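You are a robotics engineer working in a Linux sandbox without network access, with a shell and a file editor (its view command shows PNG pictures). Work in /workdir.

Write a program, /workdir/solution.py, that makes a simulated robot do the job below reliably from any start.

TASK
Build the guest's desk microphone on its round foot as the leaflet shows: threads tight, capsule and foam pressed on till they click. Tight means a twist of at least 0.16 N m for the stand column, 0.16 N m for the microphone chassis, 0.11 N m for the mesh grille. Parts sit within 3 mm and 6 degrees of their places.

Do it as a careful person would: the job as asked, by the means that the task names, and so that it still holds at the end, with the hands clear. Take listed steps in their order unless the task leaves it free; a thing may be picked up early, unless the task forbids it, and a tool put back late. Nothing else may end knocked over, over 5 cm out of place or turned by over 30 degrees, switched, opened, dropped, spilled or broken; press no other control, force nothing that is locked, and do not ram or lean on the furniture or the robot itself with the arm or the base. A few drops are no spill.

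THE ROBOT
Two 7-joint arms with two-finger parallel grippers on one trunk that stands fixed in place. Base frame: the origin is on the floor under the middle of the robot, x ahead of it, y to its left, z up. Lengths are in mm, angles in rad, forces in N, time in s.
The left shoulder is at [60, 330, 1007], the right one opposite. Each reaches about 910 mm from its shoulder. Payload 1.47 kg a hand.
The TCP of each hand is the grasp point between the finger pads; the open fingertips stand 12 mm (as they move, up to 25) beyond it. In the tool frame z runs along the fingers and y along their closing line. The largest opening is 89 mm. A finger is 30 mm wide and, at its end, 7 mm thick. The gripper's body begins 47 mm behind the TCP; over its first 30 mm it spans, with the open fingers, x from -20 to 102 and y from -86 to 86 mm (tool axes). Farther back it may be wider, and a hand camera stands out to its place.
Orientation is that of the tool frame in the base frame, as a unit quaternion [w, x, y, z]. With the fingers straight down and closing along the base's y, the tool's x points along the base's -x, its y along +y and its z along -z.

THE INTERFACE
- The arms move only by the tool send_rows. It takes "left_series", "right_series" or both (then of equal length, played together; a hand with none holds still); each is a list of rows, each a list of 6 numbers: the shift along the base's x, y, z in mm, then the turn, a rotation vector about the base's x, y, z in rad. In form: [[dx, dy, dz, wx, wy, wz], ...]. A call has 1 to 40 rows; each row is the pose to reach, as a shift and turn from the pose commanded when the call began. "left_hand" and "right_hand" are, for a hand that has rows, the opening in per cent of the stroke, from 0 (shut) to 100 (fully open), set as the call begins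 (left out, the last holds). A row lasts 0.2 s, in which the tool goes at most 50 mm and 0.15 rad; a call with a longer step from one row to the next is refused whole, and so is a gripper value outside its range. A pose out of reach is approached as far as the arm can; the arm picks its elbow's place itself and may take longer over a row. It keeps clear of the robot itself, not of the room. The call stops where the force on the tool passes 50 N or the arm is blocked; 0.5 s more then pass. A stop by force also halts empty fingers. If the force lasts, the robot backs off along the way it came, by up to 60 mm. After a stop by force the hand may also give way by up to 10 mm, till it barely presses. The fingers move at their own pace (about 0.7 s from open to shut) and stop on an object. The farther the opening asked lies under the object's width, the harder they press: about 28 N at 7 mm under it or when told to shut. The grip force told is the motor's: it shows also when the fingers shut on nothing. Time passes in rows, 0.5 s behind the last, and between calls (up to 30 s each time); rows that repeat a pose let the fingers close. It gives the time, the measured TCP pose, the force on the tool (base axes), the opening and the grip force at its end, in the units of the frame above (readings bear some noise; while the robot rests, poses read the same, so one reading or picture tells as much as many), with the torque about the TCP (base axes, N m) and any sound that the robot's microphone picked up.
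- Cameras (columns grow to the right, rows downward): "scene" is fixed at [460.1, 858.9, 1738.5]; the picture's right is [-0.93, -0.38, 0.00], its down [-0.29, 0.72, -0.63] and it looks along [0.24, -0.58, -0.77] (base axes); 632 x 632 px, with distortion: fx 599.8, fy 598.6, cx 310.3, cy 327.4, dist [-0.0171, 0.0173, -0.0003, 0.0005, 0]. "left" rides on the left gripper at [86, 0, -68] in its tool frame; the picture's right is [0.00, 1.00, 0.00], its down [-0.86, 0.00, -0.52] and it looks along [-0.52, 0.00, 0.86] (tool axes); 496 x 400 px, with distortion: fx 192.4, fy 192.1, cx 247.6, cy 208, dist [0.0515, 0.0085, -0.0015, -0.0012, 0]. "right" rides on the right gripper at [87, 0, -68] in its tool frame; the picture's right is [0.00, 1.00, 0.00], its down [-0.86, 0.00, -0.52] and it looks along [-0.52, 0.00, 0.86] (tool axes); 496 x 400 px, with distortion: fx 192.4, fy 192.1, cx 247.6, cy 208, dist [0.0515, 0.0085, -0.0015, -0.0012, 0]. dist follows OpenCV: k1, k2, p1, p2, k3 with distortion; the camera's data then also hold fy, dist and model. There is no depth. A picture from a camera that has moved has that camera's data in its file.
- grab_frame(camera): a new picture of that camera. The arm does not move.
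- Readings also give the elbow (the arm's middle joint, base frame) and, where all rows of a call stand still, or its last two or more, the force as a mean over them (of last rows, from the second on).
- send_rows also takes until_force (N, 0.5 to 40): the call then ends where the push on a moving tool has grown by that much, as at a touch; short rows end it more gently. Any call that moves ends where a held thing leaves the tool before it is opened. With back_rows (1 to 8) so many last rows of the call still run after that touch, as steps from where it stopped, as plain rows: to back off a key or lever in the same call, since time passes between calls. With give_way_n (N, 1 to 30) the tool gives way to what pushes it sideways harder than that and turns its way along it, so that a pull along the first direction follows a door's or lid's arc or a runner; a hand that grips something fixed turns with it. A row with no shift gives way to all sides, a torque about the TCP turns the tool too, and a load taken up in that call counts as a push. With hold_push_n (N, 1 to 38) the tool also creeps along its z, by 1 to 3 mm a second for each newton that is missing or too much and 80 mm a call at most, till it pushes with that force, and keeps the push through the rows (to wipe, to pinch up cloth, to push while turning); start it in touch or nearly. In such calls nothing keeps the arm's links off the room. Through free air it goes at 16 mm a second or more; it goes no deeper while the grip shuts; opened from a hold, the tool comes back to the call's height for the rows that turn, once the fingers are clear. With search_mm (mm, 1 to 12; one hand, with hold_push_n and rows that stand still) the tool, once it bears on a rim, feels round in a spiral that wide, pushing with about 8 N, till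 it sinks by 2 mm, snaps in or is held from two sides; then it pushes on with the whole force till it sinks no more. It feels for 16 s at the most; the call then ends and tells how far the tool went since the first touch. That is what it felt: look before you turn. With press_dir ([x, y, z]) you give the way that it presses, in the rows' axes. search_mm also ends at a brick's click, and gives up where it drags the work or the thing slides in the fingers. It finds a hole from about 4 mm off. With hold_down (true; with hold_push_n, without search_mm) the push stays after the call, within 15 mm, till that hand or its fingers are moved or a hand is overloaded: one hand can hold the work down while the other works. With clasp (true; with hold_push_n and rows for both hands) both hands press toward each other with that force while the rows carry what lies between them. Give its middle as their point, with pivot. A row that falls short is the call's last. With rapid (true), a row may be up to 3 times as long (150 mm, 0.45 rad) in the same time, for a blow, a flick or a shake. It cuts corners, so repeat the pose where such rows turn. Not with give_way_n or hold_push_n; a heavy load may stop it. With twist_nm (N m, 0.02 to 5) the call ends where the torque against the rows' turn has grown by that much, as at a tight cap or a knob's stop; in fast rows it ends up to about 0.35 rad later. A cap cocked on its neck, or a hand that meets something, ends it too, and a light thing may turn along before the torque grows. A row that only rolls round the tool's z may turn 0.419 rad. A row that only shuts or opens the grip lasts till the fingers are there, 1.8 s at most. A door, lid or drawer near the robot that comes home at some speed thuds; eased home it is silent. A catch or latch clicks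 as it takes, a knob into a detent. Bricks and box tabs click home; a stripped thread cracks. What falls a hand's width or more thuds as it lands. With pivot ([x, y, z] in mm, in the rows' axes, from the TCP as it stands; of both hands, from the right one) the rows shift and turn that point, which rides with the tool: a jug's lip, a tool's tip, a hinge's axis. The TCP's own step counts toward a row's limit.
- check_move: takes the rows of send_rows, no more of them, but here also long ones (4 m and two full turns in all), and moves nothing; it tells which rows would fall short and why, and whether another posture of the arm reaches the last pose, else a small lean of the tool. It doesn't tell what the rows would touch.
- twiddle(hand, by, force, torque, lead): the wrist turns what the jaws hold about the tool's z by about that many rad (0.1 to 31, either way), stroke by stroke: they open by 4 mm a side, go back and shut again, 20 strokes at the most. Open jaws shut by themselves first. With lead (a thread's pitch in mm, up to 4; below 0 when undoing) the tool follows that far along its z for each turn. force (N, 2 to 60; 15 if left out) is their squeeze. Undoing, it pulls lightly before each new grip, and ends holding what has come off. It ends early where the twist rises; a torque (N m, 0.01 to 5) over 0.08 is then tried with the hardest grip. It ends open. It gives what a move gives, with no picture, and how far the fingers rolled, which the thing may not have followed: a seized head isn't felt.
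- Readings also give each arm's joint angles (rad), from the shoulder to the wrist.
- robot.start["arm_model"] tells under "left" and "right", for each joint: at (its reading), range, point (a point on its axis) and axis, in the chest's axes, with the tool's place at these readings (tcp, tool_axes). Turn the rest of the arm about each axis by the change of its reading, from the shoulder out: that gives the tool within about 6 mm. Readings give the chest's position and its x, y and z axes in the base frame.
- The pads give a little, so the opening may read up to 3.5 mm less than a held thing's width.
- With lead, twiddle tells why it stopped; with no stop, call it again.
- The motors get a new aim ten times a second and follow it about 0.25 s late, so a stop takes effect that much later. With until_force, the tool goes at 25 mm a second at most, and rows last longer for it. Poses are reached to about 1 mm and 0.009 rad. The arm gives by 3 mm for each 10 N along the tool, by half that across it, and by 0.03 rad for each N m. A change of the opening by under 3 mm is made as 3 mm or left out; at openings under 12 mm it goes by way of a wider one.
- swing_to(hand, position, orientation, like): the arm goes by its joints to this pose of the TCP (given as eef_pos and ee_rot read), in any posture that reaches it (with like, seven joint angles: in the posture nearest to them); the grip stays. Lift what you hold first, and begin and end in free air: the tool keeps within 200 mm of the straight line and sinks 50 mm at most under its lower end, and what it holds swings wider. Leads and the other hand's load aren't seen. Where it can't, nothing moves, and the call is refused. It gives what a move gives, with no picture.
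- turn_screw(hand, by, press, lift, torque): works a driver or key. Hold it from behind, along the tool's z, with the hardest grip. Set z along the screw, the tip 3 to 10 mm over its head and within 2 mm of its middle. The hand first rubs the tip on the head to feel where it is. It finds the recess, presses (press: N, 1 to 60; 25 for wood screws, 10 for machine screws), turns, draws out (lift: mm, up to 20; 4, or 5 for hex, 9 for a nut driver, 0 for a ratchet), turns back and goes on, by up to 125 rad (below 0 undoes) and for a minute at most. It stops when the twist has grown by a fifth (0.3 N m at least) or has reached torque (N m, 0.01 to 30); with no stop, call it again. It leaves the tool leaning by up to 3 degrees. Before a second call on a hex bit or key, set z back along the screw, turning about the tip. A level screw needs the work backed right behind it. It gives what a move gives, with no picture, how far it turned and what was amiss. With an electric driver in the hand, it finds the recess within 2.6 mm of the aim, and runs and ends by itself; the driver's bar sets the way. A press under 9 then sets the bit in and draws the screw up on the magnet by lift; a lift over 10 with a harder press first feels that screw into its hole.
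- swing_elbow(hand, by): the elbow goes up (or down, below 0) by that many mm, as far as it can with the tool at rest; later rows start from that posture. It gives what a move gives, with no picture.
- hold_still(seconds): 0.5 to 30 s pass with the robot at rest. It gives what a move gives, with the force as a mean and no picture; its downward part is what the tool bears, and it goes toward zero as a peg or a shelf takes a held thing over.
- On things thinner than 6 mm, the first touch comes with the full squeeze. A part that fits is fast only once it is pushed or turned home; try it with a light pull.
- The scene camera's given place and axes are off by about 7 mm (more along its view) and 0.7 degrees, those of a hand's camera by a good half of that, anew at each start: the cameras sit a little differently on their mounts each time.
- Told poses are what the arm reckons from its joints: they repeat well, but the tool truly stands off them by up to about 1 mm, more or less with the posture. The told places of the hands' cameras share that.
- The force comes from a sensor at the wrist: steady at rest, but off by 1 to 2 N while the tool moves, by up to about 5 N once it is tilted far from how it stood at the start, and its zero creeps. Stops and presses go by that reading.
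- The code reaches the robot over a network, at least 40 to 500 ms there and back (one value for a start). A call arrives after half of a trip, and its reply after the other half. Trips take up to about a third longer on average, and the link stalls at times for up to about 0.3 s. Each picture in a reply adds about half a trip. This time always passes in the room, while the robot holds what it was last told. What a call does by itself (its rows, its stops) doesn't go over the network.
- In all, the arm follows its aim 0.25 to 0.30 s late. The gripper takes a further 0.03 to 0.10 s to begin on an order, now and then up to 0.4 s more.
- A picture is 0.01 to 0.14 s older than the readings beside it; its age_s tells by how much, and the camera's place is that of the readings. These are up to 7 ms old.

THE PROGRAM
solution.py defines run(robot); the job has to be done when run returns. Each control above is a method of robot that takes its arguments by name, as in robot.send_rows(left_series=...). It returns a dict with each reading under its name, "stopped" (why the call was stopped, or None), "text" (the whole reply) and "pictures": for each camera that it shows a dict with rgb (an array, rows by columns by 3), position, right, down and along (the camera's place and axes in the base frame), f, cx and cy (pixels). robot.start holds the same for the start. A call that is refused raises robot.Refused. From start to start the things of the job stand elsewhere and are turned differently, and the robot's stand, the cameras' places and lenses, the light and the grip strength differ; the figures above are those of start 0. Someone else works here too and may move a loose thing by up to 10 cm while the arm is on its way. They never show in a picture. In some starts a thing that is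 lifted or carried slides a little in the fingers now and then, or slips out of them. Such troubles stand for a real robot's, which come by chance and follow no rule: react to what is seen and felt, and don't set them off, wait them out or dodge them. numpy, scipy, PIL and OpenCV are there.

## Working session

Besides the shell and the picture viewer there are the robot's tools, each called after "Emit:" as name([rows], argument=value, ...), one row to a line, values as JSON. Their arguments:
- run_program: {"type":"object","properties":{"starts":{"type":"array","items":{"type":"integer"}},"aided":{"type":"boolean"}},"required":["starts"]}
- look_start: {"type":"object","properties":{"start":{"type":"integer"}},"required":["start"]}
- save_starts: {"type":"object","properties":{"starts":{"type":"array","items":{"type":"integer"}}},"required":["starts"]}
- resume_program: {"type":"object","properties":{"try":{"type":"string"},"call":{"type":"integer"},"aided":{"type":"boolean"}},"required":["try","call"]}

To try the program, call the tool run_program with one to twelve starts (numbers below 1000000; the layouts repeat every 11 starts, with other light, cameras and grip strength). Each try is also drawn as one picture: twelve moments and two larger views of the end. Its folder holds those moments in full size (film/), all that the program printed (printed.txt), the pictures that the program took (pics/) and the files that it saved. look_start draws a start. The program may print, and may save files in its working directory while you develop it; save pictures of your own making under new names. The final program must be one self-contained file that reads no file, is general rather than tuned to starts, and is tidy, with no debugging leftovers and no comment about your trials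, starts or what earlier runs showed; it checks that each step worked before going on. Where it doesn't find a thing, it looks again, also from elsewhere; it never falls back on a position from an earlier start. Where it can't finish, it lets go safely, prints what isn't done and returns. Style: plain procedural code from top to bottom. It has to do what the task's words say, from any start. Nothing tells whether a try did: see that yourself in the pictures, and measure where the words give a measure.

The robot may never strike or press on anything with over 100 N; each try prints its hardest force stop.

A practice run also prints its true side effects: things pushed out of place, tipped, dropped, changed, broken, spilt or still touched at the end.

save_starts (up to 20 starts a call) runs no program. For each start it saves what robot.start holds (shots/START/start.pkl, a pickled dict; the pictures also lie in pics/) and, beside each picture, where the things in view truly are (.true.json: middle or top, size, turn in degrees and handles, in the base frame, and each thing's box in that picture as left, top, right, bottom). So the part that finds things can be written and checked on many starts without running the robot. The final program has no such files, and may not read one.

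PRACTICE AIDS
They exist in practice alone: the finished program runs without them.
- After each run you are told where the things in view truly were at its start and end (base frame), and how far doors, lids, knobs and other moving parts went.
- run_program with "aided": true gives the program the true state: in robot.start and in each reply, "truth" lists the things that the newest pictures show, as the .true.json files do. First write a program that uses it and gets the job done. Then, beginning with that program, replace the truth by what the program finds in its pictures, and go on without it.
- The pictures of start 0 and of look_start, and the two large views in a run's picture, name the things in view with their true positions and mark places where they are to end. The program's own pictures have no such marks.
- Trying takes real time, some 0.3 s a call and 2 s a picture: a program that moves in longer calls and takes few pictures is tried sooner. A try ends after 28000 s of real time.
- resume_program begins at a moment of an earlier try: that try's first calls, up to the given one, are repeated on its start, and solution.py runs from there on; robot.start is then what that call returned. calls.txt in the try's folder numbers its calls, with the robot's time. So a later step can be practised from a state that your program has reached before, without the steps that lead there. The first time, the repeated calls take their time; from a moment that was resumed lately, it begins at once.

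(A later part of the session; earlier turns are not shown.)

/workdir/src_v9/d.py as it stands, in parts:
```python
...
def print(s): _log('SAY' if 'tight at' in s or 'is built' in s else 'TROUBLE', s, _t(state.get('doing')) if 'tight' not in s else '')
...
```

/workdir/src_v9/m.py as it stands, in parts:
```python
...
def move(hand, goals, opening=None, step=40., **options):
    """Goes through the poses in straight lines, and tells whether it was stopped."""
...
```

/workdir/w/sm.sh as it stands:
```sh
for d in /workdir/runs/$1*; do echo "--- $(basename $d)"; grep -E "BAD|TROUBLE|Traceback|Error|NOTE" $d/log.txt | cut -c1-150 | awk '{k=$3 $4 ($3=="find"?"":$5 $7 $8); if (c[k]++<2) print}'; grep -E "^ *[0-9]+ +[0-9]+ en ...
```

Emit:
run_program(starts=[83,93,94,95,96,97,98,99,100,101,102,103], aided=true)

```text
start 83: the program ran to its end; ended at 830 s after 468 calls; force stops 0; side effects: none; picture: runs/042_start83/film.png
truly, at the start (base frame, mm): damper ring middle [570.0, 209.0, 759.0], turned -86.0 degrees; logo cube middle [555.0, 419.0, 772.0], turned -86.0 degrees; shock mount middle [653.0, 386.0, 775.0], turned -86.0 degrees; preamp board middle [563.0, -330.0, 781.0], turned -88.0 degrees; body sleeve middle [558.0, -230.0, 786.0], turned -88.0 degrees; pop screen middle [685.0, 211.0, 868.0], turned -86.0 degrees; stand column middle [563.0, 314.0, 795.0], turned -86.0 degrees; microphone chassis middle [554.0, -130.0, 798.0], turned -88.0 degrees; microphone capsule middle [654.0, -126.0, 769.0], turned -88.0 degrees; mesh grille middle [658.0, -226.0, 779.0], turned -88.0 degrees; foam windscreen middle [662.0, -326.0, 781.0], turned -88.0 degrees; stand parts tray middle [617.0, 323.0, 762.0], turned -86.0 degrees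; microphone parts tray middle [608.0, -228.0, 758.0], turned -88.0 degrees; guest boom swivel middle [804.0, 221.0, 847.0], turned to -0.0 degrees (shut 0.0, open 40.0); round stand foot middle [670.0, 50.0, 772.0], turned -90.0 degrees; highlighter middle [802.0, 469.0, 758.0], turned 8.0 degrees
truly, at the end (base frame, mm): logo cube middle [665.0, 56.0, 798.0], turned -90.0 degrees; shock mount middle [665.0, 56.0, 863.0], turned -87.0 degrees; body sleeve middle [667.0, 56.0, 902.0], turned -87.0 degrees; pop screen middle [668.0, -2.0, 884.0], turned -89.0 degrees; microphone chassis middle [666.0, 56.0, 894.0], turned -88.0 degrees; foam windscreen middle [666.0, 56.0, 967.0], turned -85.0 degrees; stand parts tray middle [617.0, 323.0, 762.0], turned -86.0 degrees; microphone parts tray middle [611.0, -227.0, 758.0], turned -87.0 degrees; guest fader middle [640.0, -585.0, 788.0], slid to 60.0 (shut 0.0, open 60.0); guest boom swivel middle [804.0, 221.0, 847.0], turned to -0.0 degrees (shut 0.0, open 40.0); host fader middle [640.0, -635.0, 788.0], slid to 60.0 (shut 0.0, open 60.0); round stand foot middle [666.0, 56.0, 772.0], turned -89.0 degrees; binder clip middle [810.0, -240.0, 758.0], turned -70.0 degrees; memory card middle [796.0, -402.0, 751.0], turned -98.0 degrees
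truly, parts that move: guest boom swivel turns from 0 (shut) to 40 (open) degrees: -0 at the start, -0 to -0 on the way, -0 at the end; host boom swivel turns from 0 (shut) to 40 (open) degrees: -0 at the start, -0 to -0 on the way, -0 at the end; guest fader slides from 0 (shut) to 60 (open) mm: 60 at the start, 60 to 60 on the way, 60 at the end; guest mute button slides from 0 (shut) to 2 (open) mm: -0 at the start, -0 to -0 on the way, -0 at the end; host fader slides from 0 (shut) to 60 (open) mm: 60 at the start, 60 to 60 on the way, 60 at the end; dial turns from 0 (shut) to 355 (open) degrees: 0 at the start, 0 to 0 on the way, 0 at the end

start 93: the program ran to its end; ended at 846 s after 492 calls; force stops 0; side effects: none; picture: runs/042_start93/film.png
truly, at the start (base frame, mm): damper ring middle [614.0, 232.0, 759.0], turned -88.0 degrees; logo cube middle [607.0, 442.0, 772.0], turned -88.0 degrees; shock mount middle [703.0, 405.0, 775.0], turned -88.0 degrees; preamp board middle [634.0, -333.0, 781.0], turned -93.0 degrees; body sleeve middle [638.0, -234.0, 786.0], turned -93.0 degrees; pop screen middle [729.0, 229.0, 868.0], turned -88.0 degrees; stand column middle [610.0, 337.0, 795.0], turned -88.0 degrees; microphone chassis middle [643.0, -134.0, 798.0], turned -93.0 degrees; microphone capsule middle [743.0, -139.0, 769.0], turned -93.0 degrees; mesh grille middle [738.0, -239.0, 779.0], turned -93.0 degrees; foam windscreen middle [732.0, -339.0, 781.0], turned -93.0 degrees; music fader middle [630.0, -685.0, 788.0], slid to 0.0 (shut 0.0, open 60.0); host fader middle [690.0, -635.0, 788.0], slid to 60.0 (shut 0.0, open 60.0); guest fader middle [690.0, -585.0, 788.0], slid to 60.0 (shut 0.0, open 60.0); host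 mute button middle [722.0, -635.0, 783.0], slid to -0.0 (shut 0.0, open 2.0); jingle button middle [722.0, -685.0, 783.0], slid to -0.0 (shut 0.0, open 2.0)
truly, at the end (base frame, mm): logo cube middle [713.0, 59.0, 798.0], turned -91.0 degrees; shock mount middle [714.0, 59.0, 863.0], turned -88.0 degrees; body sleeve middle [714.0, 58.0, 902.0], turned -92.0 degrees; pop screen middle [714.0, -2.0, 884.0], turned -90.0 degrees; stand column middle [714.0, 59.0, 821.0], turned -132.0 degrees; microphone chassis middle [714.0, 59.0, 894.0], turned -85.0 degrees; foam windscreen middle [714.0, 59.0, 967.0], turned -92.0 degrees; stand parts tray middle [665.0, 344.0, 762.0], turned -88.0 degrees; microphone parts tray middle [689.0, -240.0, 758.0], turned -91.0 degrees; guest fader middle [690.0, -585.0, 788.0], slid to 60.0 (shut 0.0, open 60.0); guest mute button middle [722.0, -585.0, 783.0], slid to -0.0 (shut 0.0, open 2.0)
truly, parts that move: music fader slides from 0 (shut) to 60 (open) mm: 0 at the start, 0 to 0 on the way, 0 at the end; host fader slides from 0 (shut) to 60 (open) mm: 60 at the start, 60 to 60 on the way, 60 at the end; guest fader slides from 0 (shut) to 60 (open) mm: 60 at the start, 60 to 60 on the way, 60 at the end; host mute button slides from 0 (shut) to 2 (open) mm: -0 at the start, -0 to -0 on the way, -0 at the end; jingle button slides from 0 (shut) to 2 (open) mm: -0 at the start, -0 to -0 on the way, -0 at the end; guest mute button slides from 0 (shut) to 2 (open) mm: -0 at the start, -0 to -0 on the way, -0 at the end; guest boom swivel turns from 0 (shut) to 40 (open) degrees: -0 at the start, -0 to -0 on the way, -0 at the end; host boom swivel turns from 0 (shut) to 40 (open) degrees: -0 at the start, -0 to -0 on the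 way, -0 at the end

start 94: the program ran to its end; ended at 870 s after 495 calls; force stops 0; side effects: none; picture: runs/042_start94/film.png
truly, at the start (base frame, mm): damper ring middle [570.0, 209.0, 759.0], turned -86.0 degrees; logo cube middle [555.0, 419.0, 772.0], turned -86.0 degrees; shock mount middle [653.0, 386.0, 775.0], turned -86.0 degrees; preamp board middle [563.0, -330.0, 781.0], turned -88.0 degrees; body sleeve middle [558.0, -230.0, 786.0], turned -88.0 degrees; pop screen middle [685.0, 211.0, 868.0], turned -86.0 degrees; stand column middle [563.0, 314.0, 795.0], turned -86.0 degrees; microphone chassis middle [554.0, -130.0, 798.0], turned -88.0 degrees; microphone capsule middle [654.0, -126.0, 769.0], turned -88.0 degrees; mesh grille middle [658.0, -226.0, 779.0], turned -88.0 degrees; foam windscreen middle [662.0, -326.0, 781.0], turned -88.0 degrees; music fader middle [580.0, -685.0, 788.0], slid to 0.0 (shut 0.0, open 60.0); host fader middle [640.0, -635.0, 788.0], slid to 60.0 (shut 0.0, open 60.0); guest fader middle [640.0, -585.0, 788.0], slid to 60.0 (shut 0.0, open 60.0); host mute button middle [672.0, -635.0, 783.0], slid to -0.0 (shut 0.0, open 2.0); jingle button middle [672.0, -685.0, 783.0], slid to -0.0 (shut 0.0, open 2.0)
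truly, at the end (base frame, mm): logo cube middle [667.0, 45.0, 798.0], turned -91.0 degrees; shock mount middle [668.0, 47.0, 863.0], turned -95.0 degrees; body sleeve middle [668.0, 46.0, 902.0], turned -89.0 degrees; pop screen middle [666.0, -13.0, 884.0], turned -92.0 degrees; microphone chassis middle [667.0, 46.0, 894.0], turned -94.0 degrees; foam windscreen middle [667.0, 46.0, 967.0], turned -87.0 degrees; stand parts tray middle [617.0, 323.0, 762.0], turned -86.0 degrees; microphone parts tray middle [611.0, -228.0, 758.0], turned -87.0 degrees; guest fader middle [640.0, -585.0, 788.0], slid to 60.0 (shut 0.0, open 60.0); guest boom swivel middle [804.0, 221.0, 847.0], turned to -0.0 degrees (shut 0.0, open 40.0); host fader middle [640.0, -635.0, 788.0], slid to 60.0 (shut 0.0, open 60.0); round stand foot middle [667.0, 46.0, 772.0], turned -91.0 degrees; binder clip middle [810.0, -240.0, 758.0], turned -70.0 degrees; memory card middle [796.0, -402.0, 751.0], turned -98.0 degrees
truly, parts that move: music fader slides from 0 (shut) to 60 (open) mm: 0 at the start, 0 to 0 on the way, 0 at the end; host fader slides from 0 (shut) to 60 (open) mm: 60 at the start, 60 to 60 on the way, 60 at the end; guest fader slides from 0 (shut) to 60 (open) mm: 60 at the start, 60 to 60 on the way, 60 at the end; host mute button slides from 0 (shut) to 2 (open) mm: -0 at the start, -0 to -0 on the way, -0 at the end; jingle button slides from 0 (shut) to 2 (open) mm: -0 at the start, -0 to -0 on the way, -0 at the end; guest mute button slides from 0 (shut) to 2 (open) mm: -0 at the start, -0 to -0 on the way, -0 at the end; guest boom swivel turns from 0 (shut) to 40 (open) degrees: -0 at the start, -0 to -0 on the way, -0 at the end; host boom swivel turns from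 0 (shut) to 40 (open) degrees: -0 at the start, -0 to -0 on the way, -0 at the end

start 95: the program ran to its end; ended at 781 s after 478 calls; force stops 0; side effects: none; picture: runs/042_start95/film.png
truly, at the start (base frame, mm): damper ring middle [506.0, 204.0, 759.0], turned -91.0 degrees; logo cube middle [508.0, 414.0, 772.0], turned -91.0 degrees; shock mount middle [602.0, 373.0, 775.0], turned -91.0 degrees; preamp board middle [508.0, -350.0, 781.0], turned -96.0 degrees; body sleeve middle [517.0, -250.0, 786.0], turned -96.0 degrees; pop screen middle [620.0, 196.0, 868.0], turned -91.0 degrees; stand column middle [507.0, 309.0, 795.0], turned -91.0 degrees; microphone chassis middle [527.0, -151.0, 798.0], turned -96.0 degrees; microphone capsule middle [627.0, -161.0, 769.0], turned -96.0 degrees; mesh grille middle [616.0, -260.0, 779.0], turned -96.0 degrees; foam windscreen middle [606.0, -360.0, 781.0], turned -96.0 degrees; stand parts tray middle [562.0, 313.0, 762.0], turned -91.0 degrees; microphone parts tray middle [567.0, -255.0, 758.0], turned -96.0 degrees; guest boom swivel middle [754.0, 221.0, 847.0], turned to -0.0 degrees (shut 0.0, open 40.0); round stand foot middle [620.0, 50.0, 772.0], turned -90.0 degrees
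truly, at the end (base frame, mm): damper ring middle [613.0, 51.0, 775.0], turned -26.0 degrees; logo cube middle [613.0, 51.0, 798.0], turned -90.0 degrees; shock mount middle [613.0, 51.0, 863.0], turned -90.0 degrees; body sleeve middle [613.0, 51.0, 902.0], turned -98.0 degrees; pop screen middle [613.0, -9.0, 884.0], turned -90.0 degrees; stand column middle [614.0, 52.0, 821.0], turned -134.0 degrees; microphone chassis middle [614.0, 52.0, 894.0], turned -95.0 degrees; mesh grille middle [614.0, 52.0, 959.0], turned -113.0 degrees; foam windscreen middle [614.0, 52.0, 967.0], turned -95.0 degrees; stand parts tray middle [562.0, 313.0, 762.0], turned -91.0 degrees; microphone parts tray middle [567.0, -255.0, 758.0], turned -96.0 degrees; guest fader middle [590.0, -585.0, 788.0], slid to 60.0 (shut 0.0, open 60.0); guest boom swivel middle [754.0, 221.0, 847.0], turned to -0.0 degrees (shut 0.0, open 40.0); guest mute button middle [622.0, -585.0, 783.0], slid to -0.0 (shut 0.0, open 2.0); host fader middle [590.0, -635.0, 788.0], slid to 60.0 (shut 0.0, open 60.0); guest gain knob middle [663.0, -585.0, 789.0], turned to 135.0 degrees (shut 0.0, open 270.0)
truly, parts that move: guest boom swivel turns from 0 (shut) to 40 (open) degrees: -0 at the start, -0 to -0 on the way, -0 at the end; guest fader slides from 0 (shut) to 60 (open) mm: 60 at the start, 60 to 60 on the way, 60 at the end; guest mute button slides from 0 (shut) to 2 (open) mm: -0 at the start, -0 to -0 on the way, -0 at the end; guest gain knob turns from 0 (shut) to 270 (open) degrees: 135 at the start, 135 to 135 on the way, 135 at the end; host boom swivel turns from 0 (shut) to 40 (open) degrees: -0 at the start, -0 to -0 on the way, -0 at the end; dial turns from 0 (shut) to 355 (open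) degrees: 0 at the start, 0 to 0 on the way, 0 at the end; host fader slides from 0 (shut) to 60 (open) mm: 60 at the start, 60 to 60 on the way, 60 at the end

start 96: the program ran to its end; ended at 797 s after 488 calls; force stops 0; side effects: none; picture: runs/042_start96/film.png
truly, at the start (base frame, mm): damper ring middle [570.0, 240.0, 759.0], turned -95.0 degrees; logo cube middle [589.0, 449.0, 772.0], turned -95.0 degrees; shock mount middle [680.0, 401.0, 775.0], turned -95.0 degrees; preamp board middle [576.0, -337.0, 781.0], turned -85.0 degrees; body sleeve middle [565.0, -238.0, 786.0], turned -85.0 degrees; pop screen middle [684.0, 222.0, 868.0], turned -95.0 degrees; stand column middle [579.0, 344.0, 795.0], turned -95.0 degrees; microphone chassis middle [556.0, -138.0, 798.0], turned -85.0 degrees; microphone capsule middle [656.0, -129.0, 769.0], turned -85.0 degrees; mesh grille middle [665.0, -229.0, 779.0], turned -85.0 degrees; foam windscreen middle [674.0, -328.0, 781.0], turned -85.0 degrees; stand parts tray middle [635.0, 344.0, 762.0], turned -95.0 degrees; round stand foot middle [670.0, 50.0, 772.0], turned -90.0 degrees; microphone parts tray middle [615.0, -233.0, 758.0], turned -85.0 degrees; guest boom swivel middle [804.0, 221.0, 847.0], turned to -0.0 degrees (shut 0.0, open 40.0)
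truly, at the end (base frame, mm): logo cube middle [668.0, 50.0, 798.0], turned -93.0 degrees; shock mount middle [669.0, 51.0, 863.0], turned -93.0 degrees; body sleeve middle [669.0, 51.0, 902.0], turned -77.0 degrees; pop screen middle [665.0, -9.0, 884.0], turned -94.0 degrees; stand column middle [669.0, 51.0, 821.0], turned -145.0 degrees; microphone chassis middle [669.0, 51.0, 894.0], turned -93.0 degrees; mesh grille middle [669.0, 51.0, 959.0], turned -66.0 degrees; foam windscreen middle [669.0, 51.0, 967.0], turned -85.0 degrees; stand parts tray middle [635.0, 344.0, 762.0], turned -95.0 degrees; microphone parts tray middle [618.0, -232.0, 758.0], turned -84.0 degrees; guest fader middle [640.0, -585.0, 788.0], slid to 60.0 (shut 0.0, open 60.0); guest mute button middle [672.0, -585.0, 783.0], slid to -0.0 (shut 0.0, open 2.0); guest boom swivel middle [804.0, 221.0, 847.0], turned to -0.0 degrees (shut 0.0, open 40.0); host fader middle [640.0, -635.0, 788.0], slid to 60.0 (shut 0.0, open 60.0); guest gain knob middle [713.0, -585.0, 789.0], turned to 135.0 degrees (shut 0.0, open 270.0); round stand foot middle [669.0, 51.0, 772.0], turned -94.0 degrees
truly, parts that move: guest boom swivel turns from 0 (shut) to 40 (open) degrees: -0 at the start, -0 to -0 on the way, -0 at the end; guest fader slides from 0 (shut) to 60 (open) mm: 60 at the start, 60 to 60 on the way, 60 at the end; guest mute button slides from 0 (shut) to 2 (open) mm: -0 at the start, -0 to -0 on the way, -0 at the end; host fader slides from 0 (shut) to 60 (open) mm: 60 at the start, 60 to 60 on the way, 60 at the end; host boom swivel turns from 0 (shut) to 40 (open) degrees: -0 at the start, -0 to -0 on the way, -0 at the end; dial turns from 0 (shut) to 355 (open) degrees: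 0 at the start, 0 to 0 on the way, 0 at the end; guest gain knob turns from 0 (shut) to 270 (open) degrees: 135 at the start, 135 to 135 on the way, 135 at the end; host mute button slides from 0 (shut) to 2 (open) mm: -0 at the start, -0 to -0 on the way, -0 at the end

start 97: the program ran to its end; ended at 800 s after 485 calls; force stops 0; side effects: none; picture: runs/042_start97/film.png
truly, at the start (base frame, mm): damper ring middle [563.0, 117.0, 759.0], turned -94.0 degrees; logo cube middle [579.0, 326.0, 772.0], turned -94.0 degrees; shock mount middle [670.0, 279.0, 775.0], turned -94.0 degrees; preamp board middle [563.0, -419.0, 781.0], turned -88.0 degrees; body sleeve middle [559.0, -319.0, 786.0], turned -88.0 degrees; pop screen middle [677.0, 101.0, 868.0], turned -94.0 degrees; stand column middle [571.0, 222.0, 795.0], turned -94.0 degrees; microphone chassis middle [556.0, -219.0, 798.0], turned -88.0 degrees; microphone capsule middle [656.0, -216.0, 769.0], turned -88.0 degrees; mesh grille middle [659.0, -316.0, 779.0], turned -88.0 degrees; foam windscreen middle [662.0, -416.0, 781.0], turned -88.0 degrees; stand parts tray middle [626.0, 223.0, 762.0], turned -94.0 degrees; round stand foot middle [670.0, -50.0, 772.0], turned -90.0 degrees; guest boom swivel middle [804.0, 121.0, 847.0], turned to -0.0 degrees (shut 0.0, open 40.0); microphone parts tray middle [609.0, -317.0, 758.0], turned -88.0 degrees
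truly, at the end (base frame, mm): logo cube middle [670.0, -55.0, 798.0], turned -91.0 degrees; shock mount middle [671.0, -54.0, 863.0], turned -90.0 degrees; body sleeve middle [671.0, -54.0, 902.0], turned -86.0 degrees; pop screen middle [670.0, -114.0, 884.0], turned -91.0 degrees; stand column middle [671.0, -54.0, 821.0], turned -138.0 degrees; microphone chassis middle [671.0, -54.0, 894.0], turned -88.0 degrees; foam windscreen middle [671.0, -54.0, 967.0], turned -87.0 degrees; microphone parts tray middle [611.0, -317.0, 758.0], turned -88.0 degrees; stand parts tray middle [626.0, 223.0, 762.0], turned -94.0 degrees; dial middle [680.0, 580.0, 798.0], turned to 0.0 degrees (shut 0.0, open 355.0); kitchen timer middle [680.0, 580.0, 767.0], turned -80.0 degrees; host boom swivel middle [814.0, -237.0, 847.0], turned to -0.0 degrees (shut 0.0, open 40.0); round stand foot middle [671.0, -54.0, 772.0], turned -91.0 degrees; binder clip middle [810.0, -340.0, 758.0], turned -70.0 degrees; highlighter middle [802.0, 369.0, 758.0], turned 8.0 degrees; highlighter cap middle [796.0, 416.0, 759.0], turned 8.0 degrees
truly, parts that move: guest boom swivel turns from 0 (shut) to 40 (open) degrees: -0 at the start, -0 to -0 on the way, -0 at the end; dial turns from 0 (shut) to 355 (open) degrees: 0 at the start, 0 to 0 on the way, 0 at the end; host boom swivel turns from 0 (shut) to 40 (open) degrees: -0 at the start, -0 to -0 on the way, -0 at the end; guest fader slides from 0 (shut) to 60 (open) mm: 60 at the start, 60 to 60 on the way, 60 at the end

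start 98: the program ran to its end; ended at 775 s after 459 calls; force stops 0; side effects: none; picture: runs/042_start98/film.png
truly, at the start (base frame, mm): damper ring middle [612.0, 182.0, 759.0], turned -85.0 degrees; logo cube middle [596.0, 391.0, 772.0], turned -85.0 degrees; shock mount middle [694.0, 359.0, 775.0], turned -85.0 degrees; preamp board middle [629.0, -396.0, 781.0], turned -88.0 degrees; body sleeve middle [623.0, -296.0, 786.0], turned -88.0 degrees; pop screen middle [728.0, 184.0, 868.0], turned -85.0 degrees; stand column middle [604.0, 287.0, 795.0], turned -85.0 degrees; microphone chassis middle [618.0, -196.0, 798.0], turned -88.0 degrees; microphone capsule middle [718.0, -192.0, 769.0], turned -88.0 degrees; mesh grille middle [723.0, -291.0, 779.0], turned -88.0 degrees; foam windscreen middle [727.0, -391.0, 781.0], turned -88.0 degrees; stand parts tray middle [659.0, 296.0, 762.0], turned -85.0 degrees; music fader middle [630.0, -735.0, 788.0], slid to 0.0 (shut 0.0, open 60.0); guest fader middle [690.0, -635.0, 788.0], slid to 60.0 (shut 0.0, open 60.0); host fader middle [690.0, -685.0, 788.0], slid to 60.0 (shut 0.0, open 60.0)
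truly, at the end (base frame, mm): logo cube middle [716.0, -2.0, 798.0], turned -89.0 degrees; shock mount middle [717.0, -1.0, 863.0], turned -87.0 degrees; body sleeve middle [717.0, -1.0, 902.0], turned -88.0 degrees; pop screen middle [718.0, -59.0, 884.0], turned -89.0 degrees; microphone chassis middle [717.0, -1.0, 894.0], turned -92.0 degrees; foam windscreen middle [717.0, -1.0, 967.0], turned 38.0 degrees; stand parts tray middle [659.0, 296.0, 762.0], turned -85.0 degrees; microphone parts tray middle [675.0, -293.0, 758.0], turned -87.0 degrees
truly, parts that move: music fader slides from 0 (shut) to 60 (open) mm: 0 at the start, 0 to 0 on the way, 0 at the end; guest fader slides from 0 (shut) to 60 (open) mm: 60 at the start, 60 to 60 on the way, 60 at the end; host fader slides from 0 (shut) to 60 (open) mm: 60 at the start, 60 to 60 on the way, 60 at the end; dial turns from 0 (shut) to 355 (open) degrees: 0 at the start, 0 to 0 on the way, 0 at the end; guest mute button slides from 0 (shut) to 2 (open) mm: -0 at the start, -0 to -0 on the way, -0 at the end; guest boom swivel turns from 0 (shut) to 40 (open) degrees: -0 at the start, -0 to -0 on the way, -0 at the end; host boom swivel turns from 0 (shut) to 40 (open) degrees: -0 at the start, -0 to -0 on the way, -0 at the end

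start 99: the program ran to its end; ended at 1620 s after 1042 calls; force stops 0; side effects: none; picture: runs/042_start99/film.png
truly, at the start (base frame, mm): damper ring middle [583.0, 150.0, 759.0], turned -87.0 degrees; logo cube middle [572.0, 360.0, 772.0], turned -87.0 degrees; shock mount middle [669.0, 325.0, 775.0], turned -87.0 degrees; preamp board middle [580.0, -376.0, 781.0], turned -95.0 degrees; body sleeve middle [587.0, -276.0, 786.0], turned -95.0 degrees; pop screen middle [698.0, 149.0, 868.0], turned -87.0 degrees; stand column middle [577.0, 255.0, 795.0], turned -87.0 degrees; microphone chassis middle [596.0, -177.0, 798.0], turned -95.0 degrees; microphone capsule middle [695.0, -185.0, 769.0], turned -95.0 degrees; mesh grille middle [687.0, -285.0, 779.0], turned -95.0 degrees; foam windscreen middle [679.0, -384.0, 781.0], turned -95.0 degrees; microphone parts tray middle [637.0, -281.0, 758.0], turned -95.0 degrees; round stand foot middle [670.0, 0.0, 772.0], turned -90.0 degrees; host boom swivel middle [814.0, -187.0, 847.0], turned to -0.0 degrees (shut 0.0, open 40.0)
truly, at the end (base frame, mm): logo cube middle [665.0, 4.0, 798.0], turned -89.0 degrees; shock mount middle [664.0, 3.0, 863.0], turned -89.0 degrees; preamp board middle [579.0, -419.0, 780.0], turned 84.0 degrees; body sleeve middle [595.0, -289.0, 786.0], turned -97.0 degrees; pop screen middle [698.0, 149.0, 868.0], turned -87.0 degrees; stand column middle [664.0, 4.0, 821.0], turned -129.0 degrees; microphone chassis middle [664.0, 4.0, 894.0], turned -80.0 degrees; microphone capsule middle [704.0, -203.0, 769.0], turned -95.0 degrees; mesh grille middle [694.0, -301.0, 779.0], turned -96.0 degrees; foam windscreen middle [683.0, -396.0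, 781.0], turned -97.0 degrees; stand parts tray middle [632.0, 263.0, 762.0], turned -87.0 degrees; microphone parts tray middle [645.0, -299.0, 758.0], turned -96.0 degrees; guest boom swivel middle [804.0, 171.0, 847.0], turned to -0.0 degrees (shut 0.0, open 40.0); host boom swivel middle [814.0, -187.0, 847.0], turned to -0.0 degrees (shut 0.0, open 40.0); dial middle [680.0, 630.0, 798.0], turned to 0.0 degrees (shut 0.0, open 355.0); binder clip middle [810.0, -290.0, 758.0], turned -70.0 degrees
truly, parts that move: host boom swivel turns from 0 (shut) to 40 (open) degrees: -0 at the start, -0 to -0 on the way, -0 at the end; dial turns from 0 (shut) to 355 (open) degrees: 0 at the start, 0 to 0 on the way, 0 at the end; guest boom swivel turns from 0 (shut) to 40 (open) degrees: -0 at the start, -0 to -0 on the way, -0 at the end; guest fader slides from 0 (shut) to 60 (open) mm: 60 at the start, 60 to 60 on the way, 60 at the end; guest mute button slides from 0 (shut) to 2 (open) mm: -0 at the start, -0 to -0 on the way, -0 at the end; guest gain knob turns from 0 (shut) to 270 (open) degrees: 135 at the start, 135 to 135 on the way, 135 at the end; host fader slides from 0 (shut) to 60 (open) mm: 60 at the start, 60 to 60 on the way, 60 at the end

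start 100: the program ran to its end; ended at 824 s after 459 calls; force stops 0; side effects: none; picture: runs/042_start100/film.png
truly, at the start (base frame, mm): damper ring middle [569.0, 247.0, 759.0], turned -92.0 degrees; logo cube middle [575.0, 457.0, 772.0], turned -92.0 degrees; shock mount middle [669.0, 414.0, 775.0], turned -92.0 degrees; preamp board middle [591.0, -312.0, 781.0], turned -91.0 degrees; body sleeve middle [591.0, -212.0, 786.0], turned -91.0 degrees; pop screen middle [683.0, 236.0, 868.0], turned -92.0 degrees; stand column middle [572.0, 352.0, 795.0], turned -92.0 degrees; microphone chassis middle [593.0, -112.0, 798.0], turned -91.0 degrees; microphone capsule middle [693.0, -114.0, 769.0], turned -91.0 degrees; mesh grille middle [691.0, -214.0, 779.0], turned -91.0 degrees; foam windscreen middle [690.0, -314.0, 781.0], turned -91.0 degrees; microphone parts tray middle [641.0, -213.0, 758.0], turned -91.0 degrees; round stand foot middle [670.0, 50.0, 772.0], turned -90.0 degrees; host boom swivel middle [814.0, -137.0, 847.0], turned to -0.0 degrees (shut 0.0, open 40.0); stand parts tray middle [627.0, 355.0, 762.0], turned -92.0 degrees
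truly, at the end (base frame, mm): logo cube middle [664.0, 52.0, 798.0], turned -90.0 degrees; shock mount middle [663.0, 53.0, 863.0], turned -91.0 degrees; body sleeve middle [664.0, 53.0, 902.0], turned -94.0 degrees; pop screen middle [663.0, -7.0, 884.0], turned -91.0 degrees; stand column middle [663.0, 53.0, 821.0], turned -136.0 degrees; microphone chassis middle [663.0, 53.0, 894.0], turned -93.0 degrees; mesh grille middle [663.0, 53.0, 959.0], turned -110.0 degrees; foam windscreen middle [663.0, 53.0, 967.0], turned -91.0 degrees; stand parts tray middle [627.0, 355.0, 762.0], turned -92.0 degrees; microphone parts tray middle [642.0, -213.0, 758.0], turned -91.0 degrees; guest fader middle [640.0, -585.0, 788.0], slid to 60.0 (shut 0.0, open 60.0); guest mute button middle [672.0, -585.0, 783.0], slid to -0.0 (shut 0.0, open 2.0); guest boom swivel middle [804.0, 221.0, 847.0], turned to -0.0 degrees (shut 0.0, open 40.0); host fader middle [640.0, -635.0, 788.0], slid to 60.0 (shut 0.0, open 60.0); round stand foot middle [663.0, 53.0, 772.0], turned -91.0 degrees; guest gain knob middle [713.0, -585.0, 789.0], turned to 135.0 degrees (shut 0.0, open 270.0)
truly, parts that move: host boom swivel turns from 0 (shut) to 40 (open) degrees: -0 at the start, -0 to -0 on the way, -0 at the end; guest boom swivel turns from 0 (shut) to 40 (open) degrees: -0 at the start, -0 to -0 on the way, -0 at the end; guest fader slides from 0 (shut) to 60 (open) mm: 60 at the start, 60 to 60 on the way, 60 at the end; guest mute button slides from 0 (shut) to 2 (open) mm: -0 at the start, -0 to -0 on the way, -0 at the end; host fader slides from 0 (shut) to 60 (open) mm: 60 at the start, 60 to 60 on the way, 60 at the end; dial turns from 0 (shut) to 355 (open) degrees: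 0 at the start, 0 to 0 on the way, 0 at the end; guest gain knob turns from 0 (shut) to 270 (open) degrees: 135 at the start, 135 to 135 on the way, 135 at the end

start 101: the program ran to its end; ended at 995 s after 475 calls; force stops 0; side effects: none; picture: runs/042_start101/film.png
truly, at the start (base frame, mm): damper ring middle [534.0, 164.0, 759.0], turned -85.0 degrees; logo cube middle [516.0, 373.0, 772.0], turned -85.0 degrees; shock mount middle [614.0, 341.0, 775.0], turned -85.0 degrees; preamp board middle [524.0, -373.0, 781.0], turned -94.0 degrees; body sleeve middle [530.0, -274.0, 786.0], turned -94.0 degrees; pop screen middle [649.0, 166.0, 868.0], turned -85.0 degrees; stand column middle [525.0, 269.0, 795.0], turned -85.0 degrees; microphone chassis middle [538.0, -174.0, 798.0], turned -94.0 degrees; microphone capsule middle [638.0, -182.0, 769.0], turned -94.0 degrees; mesh grille middle [630.0, -281.0, 779.0], turned -94.0 degrees; foam windscreen middle [622.0, -381.0, 781.0], turned -94.0 degrees; stand parts tray middle [579.0, 278.0, 762.0], turned -85.0 degrees; microphone parts tray middle [580.0, -277.0, 758.0], turned -94.0 degrees; guest boom swivel middle [754.0, 171.0, 847.0], turned to -0.0 degrees (shut 0.0, open 40.0); round stand foot middle [620.0, 0.0, 772.0], turned -90.0 degrees; host boom swivel middle [764.0, -187.0, 847.0], turned to -0.0 degrees (shut 0.0, open 40.0)
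truly, at the end (base frame, mm): damper ring middle [621.0, 0.0, 775.0], turned -36.0 degrees; logo cube middle [621.0, 0.0, 798.0], turned -90.0 degrees; shock mount middle [620.0, 0.0, 863.0], turned -91.0 degrees; body sleeve middle [621.0, 0.0, 902.0], turned -96.0 degrees; pop screen middle [620.0, -60.0, 884.0], turned -90.0 degrees; stand column middle [620.0, 0.0, 821.0], turned -128.0 degrees; microphone chassis middle [620.0, 0.0, 894.0], turned -91.0 degrees; foam windscreen middle [620.0, 0.0, 967.0], turned -94.0 degrees; stand parts tray middle [579.0, 278.0, 762.0], turned -85.0 degrees; microphone parts tray middle [582.0, -277.0, 758.0], turned -94.0 degrees; guest boom swivel middle [754.0, 171.0, 847.0], turned to -0.0 degrees (shut 0.0, open 40.0); host boom swivel middle [764.0, -187.0, 847.0], turned to -0.0 degrees (shut 0.0, open 40.0); binder clip middle [760.0, -290.0, 758.0], turned -70.0 degrees; guest fader middle [590.0, -635.0, 788.0], slid to 60.0 (shut 0.0, open 60.0); highlighter middle [752.0, 419.0, 758.0], turned 8.0 degrees; dial middle [630.0, 630.0, 798.0], turned to 0.0 degrees (shut 0.0, open 355.0)
truly, parts that move: guest boom swivel turns from 0 (shut) to 40 (open) degrees: -0 at the start, -0 to -0 on the way, -0 at the end; host boom swivel turns from 0 (shut) to 40 (open) degrees: -0 at the start, -0 to -0 on the way, -0 at the end; dial turns from 0 (shut) to 355 (open) degrees: 0 at the start, 0 to 0 on the way, 0 at the end; guest fader slides from 0 (shut) to 60 (open) mm: 60 at the start, 60 to 60 on the way, 60 at the end; guest mute button slides from 0 (shut) to 2 (open) mm: -0 at the start, -0 to -0 on the way, -0 at the end

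start 102: the program ran to its end; ended at 936 s after 527 calls; force stops 0; side effects: none; picture: runs/042_start102/film.png
truly, at the start (base frame, mm): damper ring middle [576.0, 193.0, 759.0], turned -94.0 degrees; logo cube middle [592.0, 402.0, 772.0], turned -94.0 degrees; shock mount middle [684.0, 355.0, 775.0], turned -94.0 degrees; preamp board middle [578.0, -397.0, 781.0], turned -84.0 degrees; body sleeve middle [566.0, -298.0, 786.0], turned -84.0 degrees; pop screen middle [690.0, 177.0, 868.0], turned -94.0 degrees; stand column middle [584.0, 298.0, 795.0], turned -94.0 degrees; microphone chassis middle [556.0, -198.0, 798.0], turned -84.0 degrees; microphone capsule middle [655.0, -188.0, 769.0], turned -84.0 degrees; mesh grille middle [666.0, -287.0, 779.0], turned -84.0 degrees; foam windscreen middle [676.0, -387.0, 781.0], turned -84.0 degrees; stand parts tray middle [639.0, 298.0, 762.0], turned -94.0 degrees; music fader middle [580.0, -735.0, 788.0], slid to 0.0 (shut 0.0, open 60.0); guest boom swivel middle [804.0, 171.0, 847.0], turned to -0.0 degrees (shut 0.0, open 40.0); guest fader middle [640.0, -635.0, 788.0], slid to 60.0 (shut 0.0, open 60.0); host fader middle [640.0, -685.0, 788.0], slid to 60.0 (shut 0.0, open 60.0)
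truly, at the end (base frame, mm): logo cube middle [665.0, 2.0, 798.0], turned -89.0 degrees; shock mount middle [665.0, 3.0, 863.0], turned -91.0 degrees; body sleeve middle [664.0, 3.0, 902.0], turned -85.0 degrees; pop screen middle [665.0, -57.0, 884.0], turned -90.0 degrees; microphone chassis middle [664.0, 3.0, 894.0], turned -87.0 degrees; foam windscreen middle [664.0, 3.0, 967.0], turned -77.0 degrees; microphone parts tray middle [618.0, -292.0, 758.0], turned -83.0 degrees; stand parts tray middle [639.0, 298.0, 762.0], turned -94.0 degrees; guest fader middle [640.0, -635.0, 788.0], slid to 60.0 (shut 0.0, open 60.0); guest boom swivel middle [804.0, 171.0, 847.0], turned to -0.0 degrees (shut 0.0, open 40.0); host boom swivel middle [814.0, -187.0, 847.0], turned to -0.0 degrees (shut 0.0, open 40.0); dial middle [680.0, 630.0, 798.0], turned to 0.0 degrees (shut 0.0, open 355.0); binder clip middle [810.0, -290.0, 758.0], turned -70.0 degrees
truly, parts that move: music fader slides from 0 (shut) to 60 (open) mm: 0 at the start, 0 to 0 on the way, 0 at the end; guest boom swivel turns from 0 (shut) to 40 (open) degrees: -0 at the start, -0 to -0 on the way, -0 at the end; guest fader slides from 0 (shut) to 60 (open) mm: 60 at the start, 60 to 60 on the way, 60 at the end; host fader slides from 0 (shut) to 60 (open) mm: 60 at the start, 60 to 60 on the way, 60 at the end; guest mute button slides from 0 (shut) to 2 (open) mm: -0 at the start, -0 to -0 on the way, -0 at the end; dial turns from 0 (shut) to 355 (open) degrees: 0 at the start, 0 to 0 on the way, 0 at the end; host boom swivel turns from 0 (shut) to 40 (open) degrees: -0 at the start, -0 to -0 on the way, -0 at the end; guest gain knob turns from 0 (shut) to 270 (open) degrees: 135 at the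 start, 135 to 135 on the way, 135 at the end

start 103: the program ran to its end; ended at 910 s after 481 calls; force stops 0; side effects: none; picture: runs/042_start103/film.png
truly, at the start (base frame, mm): damper ring middle [635.0, 113.0, 759.0], turned -89.0 degrees; logo cube middle [633.0, 323.0, 772.0], turned -89.0 degrees; shock mount middle [728.0, 284.0, 775.0], turned -89.0 degrees; preamp board middle [611.0, -454.0, 781.0], turned -88.0 degrees; body sleeve middle [606.0, -354.0, 786.0], turned -88.0 degrees; pop screen middle [750.0, 107.0, 868.0], turned -89.0 degrees; stand column middle [634.0, 218.0, 795.0], turned -89.0 degrees; microphone chassis middle [603.0, -254.0, 798.0], turned -88.0 degrees; microphone capsule middle [703.0, -251.0, 769.0], turned -88.0 degrees; mesh grille middle [706.0, -351.0, 779.0], turned -88.0 degrees; foam windscreen middle [709.0, -451.0, 781.0], turned -88.0 degrees; microphone parts tray middle [656.0, -352.0, 758.0], turned -88.0 degrees; mug middle [660.0, 730.0, 797.0], turned 110.0 degrees
truly, at the end (base frame, mm): logo cube middle [716.0, -59.0, 798.0], turned -90.0 degrees; shock mount middle [718.0, -58.0, 863.0], turned -89.0 degrees; body sleeve middle [716.0, -58.0, 902.0], turned -90.0 degrees; pop screen middle [717.0, -118.0, 884.0], turned -90.0 degrees; microphone chassis middle [717.0, -58.0, 894.0], turned -93.0 degrees; foam windscreen middle [717.0, -58.0, 967.0], turned -88.0 degrees; microphone parts tray middle [659.0, -353.0, 758.0], turned -88.0 degrees; stand parts tray middle [689.0, 224.0, 762.0], turned -89.0 degrees; dial middle [730.0, 580.0, 798.0], turned to 0.0 degrees (shut 0.0, open 355.0)
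truly, parts that move: dial turns from 0 (shut) to 355 (open) degrees: 0 at the start, 0 to 0 on the way, 0 at the end; host boom swivel turns from 0 (shut) to 40 (open) degrees: -0 at the start, -0 to -0 on the way, -0 at the end; guest boom swivel turns from 0 (shut) to 40 (open) degrees: -0 at the start, -0 to -0 on the way, -0 at the end; guest fader slides from 0 (shut) to 60 (open) mm: 60 at the start, 60 to 60 on the way, 60 at the end; guest mute button slides from 0 (shut) to 2 (open) mm: -0 at the start, -0 to -0 on the way, -0 at the end
```

```bash
cd /workdir && sh w/sm.sh 042 | grep -v "find board \[4, 5, 6, 7\] 0.0" | sed 's/ring.*cube/cube/; s/ z[0-9]*//g; s/sleeve.*foam/foam/'; grep -v "   \. " runs/042_start99/log.txt | awk '/===== board/{f=1} f' | head -24 | cut -c1-150
```

```text
--- 042_start100
 459   824 end foot 663 53 y-91 cube 1 -1 y-90 mount y-91 chassis y-93 board 0 -1 y-93 foam screen 0 -60 y-91 cpu 123
--- 042_start101
 475   994 end foot 620 0 y-90 cube 1 0 y-90 mount y-91 chassis y-91 board y-92 foam screen 0 -60 y-90 cpu 143
--- 042_start102
 527   936 end foot 664 3 y-90 cube 1 -1 y-89 mount 1 0 y-91 chassis y-87 board y-87 foam screen 1 -60 y-90 cpu 152
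--- 042_start103
 179   378 find chassis [40] 0.24 [ 2.7 -5.8 -0.   1.5] BAD
 325   628 TROUBLE The grille: the fingers did not close on it. <grille 42 -336 y-82 t0>
 481   910 end foot 717 -58 y-90 cube -1 -1 y-90 mount 1 0 y-89 chassis y-93 board -1 1 y-93 foam screen 0 -60 y-90 cpu 160
--- 042_start83
 468   830 end foot 666 56 y-89 cube -1 0 y-90 mount -1 0 y-87 chassis y-88 board y-88 foam screen 2 -58 y-89 t1 cpu 148
--- 042_start93
 492   846 end foot 714 59 y-90 cube -1 0 y-91 mount y-88 chassis y-85 board -1 0 y-85 foam screen 0 -61 y-90 cpu 119
--- 042_start94
 495   870 end foot 667 46 y-91 cube 0 -1 y-91 mount 1 1 y-95 chassis y-94 board y-94 foam screen -1 -59 y-92 cpu 151
--- 042_start95
 478   781 end foot 614 52 y-90 cube -1 -1 y-90 mount -1 -1 y-90 chassis y-95 board -1 0 y-95 foam screen -1 -61 y-90 cpu 146
--- 042_start96
 142   259 find cube [30] 0.7 [ 8.1 18.7  0.1 -4.9] BAD
 144   263 find cube [30, 31] 0.24 [14.1 30.7  0.1 -6. ] BAD
 188   345 find chassis [44] 0.26 [ 3.1 -5.   0.   2.3] BAD
 294   500 TROUBLE The sleeve: it slipped out of the fingers. <sleeve -18 -281 y-75 t0>
 488   797 end foot 669 51 y-94 cube -1 -1 y-93 mount y-93 chassis y-93 board 0 -1 y-93 foam screen -4 -60 y-94 cpu 164
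--- 042_start97
  21    34 find capsule [4, 5, 6, 7] 0.22 [12.4 -0.5  0.1  0. ] BAD
  21    34 find board [4, 5, 6, 7] 0.1 [230.9 -72.1  -4.1 -32.8] BAD
 435   721 find screen [72, 73] 0.38 [ 2.7 -2.7  0.1 -2.2] BAD
 485   800 end foot 671 -54 y-91 cube -1 -1 y-91 mount y-90 chassis y-88 board y-88 foam screen -1 -60 y-91 cpu 157
--- 042_start98
 144   276 find cube [29] 0.73 [-0.3  5.1  0.  -0.7] BAD
 459   775 end foot 717 -1 y-89 cube -1 -1 y-89 mount y-87 chassis y-92 board 0 1 y-92 foam screen 1 -58 y-89 t1 cpu 142
--- 042_start99
 334   572 TROUBLE The board: it does not go into its place. <board 3 2 y-84 t1>
 431   721 TROUBLE The board: it does not go into its place. <board 1 2 y-85 t0>
1029  1582 TROUBLE Stopped: the board could not be fitted. Not fitted: board, foam, screen. <board 2 -6 y96 t116>
1042  1620 end foot 664 4 y-89 cube 1 0 y-89 mount 0 -1 y-89 chassis y-80 board -85 -423 y84 t117 foam 19 -400 screen 34 145 y-87 t2 cpu 267
 255   471 ===== board
 257   476 find board [45] 0.51 [ 0.1 -0.9 -0.   0.2] 
 259   481 find board [45, 46] 0.58 [ 1.4 -0.8  0.   1.4] 
 262   488 hold board 2.4 [1.5 0. ] [ 0.1 -0.  63.9] [ 0.4 -0.7  0.   0.3]
 265   495 held 47 [ 0.1 -0.  63.9] [ 1.4  0.  -0.1 -0.2]
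 265   495 work [47] [615.8   1.4 750. ] [ 1.8  0.4  0.  -1. ]
 334   572 lowered [ 1.5  1.6 66. ] <board 3 2 z942 y-84 t1> False
 334   572 TROUBLE The board: it does not go into its place. <board 3 2 z942 y-84 t1>
 350   598 find foam [48, 49, 50, 51] 0.72 [ 0.6 -2.4  0.1  0. ] 
 350   598 find sleeve [48, 49, 50, 51] 0.36 [ 1.3 -0.4  0.2  0. ] 
 350   598 find capsule [48, 49, 50, 51] 0.34 [ 2.8 -1.   0.1  0. ] 
 350   598 find board [48, 49, 50, 51] 0.11 [ 0.1 -1.5  0.   1.4] 
 350   598 find board [48, 49, 50, 51] 0.06 [191.6 -60.4  -4.1  37.6] BAD
 350   598 find grille [48, 49, 50, 51] 0.38 [ 0.2 -1.2  0.1  0. ] 
 352   626 find board [52] 0.52 [-1.6 -1.3 -0.1 -0.6] 
 354   630 find board [52, 53] 0.5 [-0.4 -1.2 -0.  -3. ] 
 357   636 hold board 2.4 [1.5 0. ] [-0.6  0.  63.2] [ 0.3 -1.3 -0.   0.2]
 360   643 held 54 [-0.6  0.  63.2] [ 1.5 -0.1 -0.2  0.4]
 360   643 work [54] [615.3   0.7 750. ] [ 1.3 -0.3  0.  -0.1]
 431   721 lowered [ 0.6  1.5 63.3] <board 1 2 z940 y-85 t0> False
 431   721 TROUBLE The board: it does not go into its place. <board 1 2 z940 y-85 t0>
 439   740 work [55] [615.4   0.5 750. ] [ 1.4 -0.5  0.   0.1]
 439   740 seated 55 None <board -32 -378 z754 y-94 t5> False
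 450   754 find foam [56, 57, 58, 59] 0.71 [ 1.7 -3.   0.3  0. ] 
```

```bash
cd /workdir && grep -v "   \. " runs/042_start99/log.txt | grep -E "cal |tight chassis|seated.*chassis|TROUBLE|lowered.*board" | cut -c1-190; awk '$1>=266 && $1<=333' runs/042_start99/log.txt | grep -E "stopped|move" | cut -c1-175 | sed 's/q \[[^]]*\]//; s/fit_part\///' | head -20; echo; for f in runs/03[678]*/log.txt runs/04[12]*/log.txt; do python3 - $f <<'E'
import sys,re
L=open(sys.argv[1]).read()
a=re.findall(r'seated \d+ \[ *(\S+) +(\S+) +(\S+) *\] <chassis \S+ \S+ z\d+ y(-?\d+)',L); b=re.findall(r'lower/move.*<board (\S+) (\S+) z\d+ y(-?\d+)',L)
if a and b: print((int(b[0][2])-int(a[-1][3])+90)%180-90,end=' ')
E
done
```

```text
  38    90 cal right [1.7 1.7 4. ] [ 0.9 -0.8  0.  -0.2] <foot 614 1 z750 y-90 t0>
  49   118 cal left [-2.1  2.   4.3] [ 0.2 -0.3  0.  -0.3] <foot 614 1 z750 y-90 t0>
 252   469 tight chassis <chassis 0 0 z850 y-80 t0> <foot 614 1 z750 y-89 t0> <column 0 0 z780 y-130 t0> <mount 0 0 z842 y-89 t0>
 255   471 seated 44 [ 1.4  5.7 38.5] <chassis 0 0 z850 y-80 t0> False
 334   572 lowered [ 1.5  1.6 66. ] <board 3 2 z942 y-84 t1> False
 334   572 TROUBLE The board: it does not go into its place. <board 3 2 z942 y-84 t1>
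 431   721 lowered [ 0.6  1.5 63.3] <board 1 2 z940 y-85 t0> False
 431   721 TROUBLE The board: it does not go into its place. <board 1 2 z940 y-85 t0>
 527   857 lowered [ 1.1  1.4 63.8] <board 1 2 z940 y-85 t0> False
 527   857 TROUBLE The board: it does not go into its place. <board 1 2 z940 y-85 t0>
 629  1000 lowered [ 1.   2.2 62.1] <board 1 2 z938 y-84 t0> False
 629  1000 TROUBLE The board: it does not go into its place. <board 1 2 z938 y-84 t0>
 732  1147 lowered [ 1.8  1.9 61.4] <board 2 2 z938 y-84 t0> False
 732  1147 TROUBLE The board: it does not go into its place. <board 2 2 z938 y-84 t0>
 831  1287 lowered [ 1.2  2.2 65.3] <board 2 2 z941 y-84 t0> False
 831  1287 TROUBLE The board: it does not go into its place. <board 2 2 z941 y-84 t0>
 930  1431 lowered [ 1.   3.  63.1] <board 1 3 z939 y-84 t0> False
 930  1431 TROUBLE The board: it does not go into its place. <board 1 3 z939 y-84 t0>
1029  1582 lowered [ 1.   1.7 62.8] <board 2 -6 z940 y96 t116> False
1029  1582 TROUBLE The board: it does not go into its place. <board 2 -6 z940 y96 t116>
1029  1582 TROUBLE Stopped: the board could not be fitted. Not fitted: board, sleeve, capsule, grille, foam, screen. <board 2 -6 z940 y96 t116>
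 266   495    . bring_over/move r 1 [ 615.6    1.4 1017.3] F [ 0.  -0.1  0.6] 0.0 w 2.4  <board 1 1 z953 y-84 t0>  
 267   497    . lower/move r 3 [ 615.9    0.8 1005.9] F [ 0.1 -0.2  0.6] 0.0 w 2.4  <board 1 0 z942 y-85 t0>  
 268   498    . lower/nudge r 8 [615.8   1.2 997.5] F [-0.1  0.   1.1] 0.07 w 2.4  <board 1 0 z934 y-84 t0>  ['stopped in row 5 (right hand): the fo
 270   501    . lower/nudge r 7 [615.7   1.4 997.5] F [-0.1  0.   1. ] 0.08 w 2.4  <board 1 0 z934 y-84 t0>  ['stopped in row 4 (right hand): the fo
 275   506    . lower/nudge r 7 [615.5   1.8 997.6] F [0.1 0.1 0.9] 0.08 w 2.4  <board 1 1 z934 y-84 t0>  ['stopped in row 3 (right hand): the force
 278   509    . lower/nudge r 7 [615.2   1.6 997.4] F [0.6 0.  1. ] 0.09 w 2.4  <board 0 1 z933 y-84 t0>  ['stopped in row 4 (right hand): the force
 281   513    . lower/nudge r 8 [615.5   0.6 997.4] F [0.6 0.2 0.6] 0.09 w 2.4  <board 1 0 z933 y-84 t0>  ['stopped in row 4 (right hand): the force
 286   518    . lower/nudge r 7 [615.8   0.4 997.4] F [0.  0.  0.7] 0.07 w 2.4  <board 1 0 z934 y-84 t0>  ['stopped in row 4 (right hand): the force
 291   524    . lower/nudge r 7 [615.8   1.4 997.3] F [-0.3 -0.1  1. ] 0.06 w 2.4  <board 1 0 z933 y-84 t0>  ['stopped in row 4 (right hand): the fo
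 294   527    . lower/nudge r 7 [615.7   1.9 997.4] F [-0.4  0.1  1. ] 0.09 w 2.4  <board 1 1 z933 y-84 t1>  ['stopped in row 4 (right hand): the fo
 297   530    . lower/nudge r 7 [615.4   2.2 997.6] F [-0.1 -0.6  0.5] 0.02 w 2.4  <board 1 1 z934 y-84 t0>  ['stopped in row 3 (right hand): the fo
 300   534    . lower/nudge r 8 [615.1   2.1 997.5] F [ 0.5 -0.5  0.9] 0.06 w 2.4  <board 0 1 z933 y-84 t0>  ['stopped in row 4 (right hand): the fo
 303   537    . lower/nudge r 7 [615.    1.9 997.2] F [0.5 0.  1. ] 0.06 w 2.4  <board 0 1 z933 y-84 t1>  ['stopped in row 4 (right hand): the force
 307   542    . lower/nudge r 7 [615.1   0.6 997. ] F [1.  0.  0.9] 0.08 w 2.4  <board 0 0 z933 y-84 t1>  ['stopped in row 4 (right hand): the force
 312   547    . lower/nudge r 7 [615.4   0.6 997.3] F [0.6 0.5 0.9] 0.09 w 2.4  <board 0 0 z933 y-84 t0>  ['stopped in row 4 (right hand): the force
 315   550    . lower/nudge r 7 [616.    0.5 997.6] F [-0.3  1.4  1.1] 0.06 w 2.4  <board 1 0 z933 y-84 t1>  ['stopped in row 3 (right hand): the fo
 320   555    . lower/nudge r 7 [ 617.4    0.2 1001.2] F [0.  0.1 0.4] 0.01 w 2.4  <board 2 -1 z937 y-85 t1>  ['stopped in row 3 (right hand): the f
 325   560    . lower/nudge r 8 [ 618.2    0.1 1001.5] F [ 0.3 -0.5  0.6] 0.0 w 2.4  <board 3 -1 z937 y-85 t1>  ['stopped in row 4 (right hand): the
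 330   566    . lower/nudge r 8 [ 618.9    1.3 1001.8] F [ 0.1 -0.1  0.9] 0.0 w 2.4  <board 4 0 z938 y-85 t1>  ['stopped in row 4 (right hand): the 
 333   569    . lower/nudge r 8 [ 617.7    2.8 1001.7] F [ 0.1 -0.2  0.8] 0.0 w 2.4  <board 3 2 z938 y-85 t1>  ['stopped in row 4 (right hand): the 

-2 0 1 0 0 -1 -1 0 0 0 -1 -2 1 1 -1 1 0 1 -2 -2 0 0 1 -1 0 -1 0 1 0 0 0 -1 0 -2 0 -2 -1 -1 0 -2 0 0 -1 0 1 -5 
```

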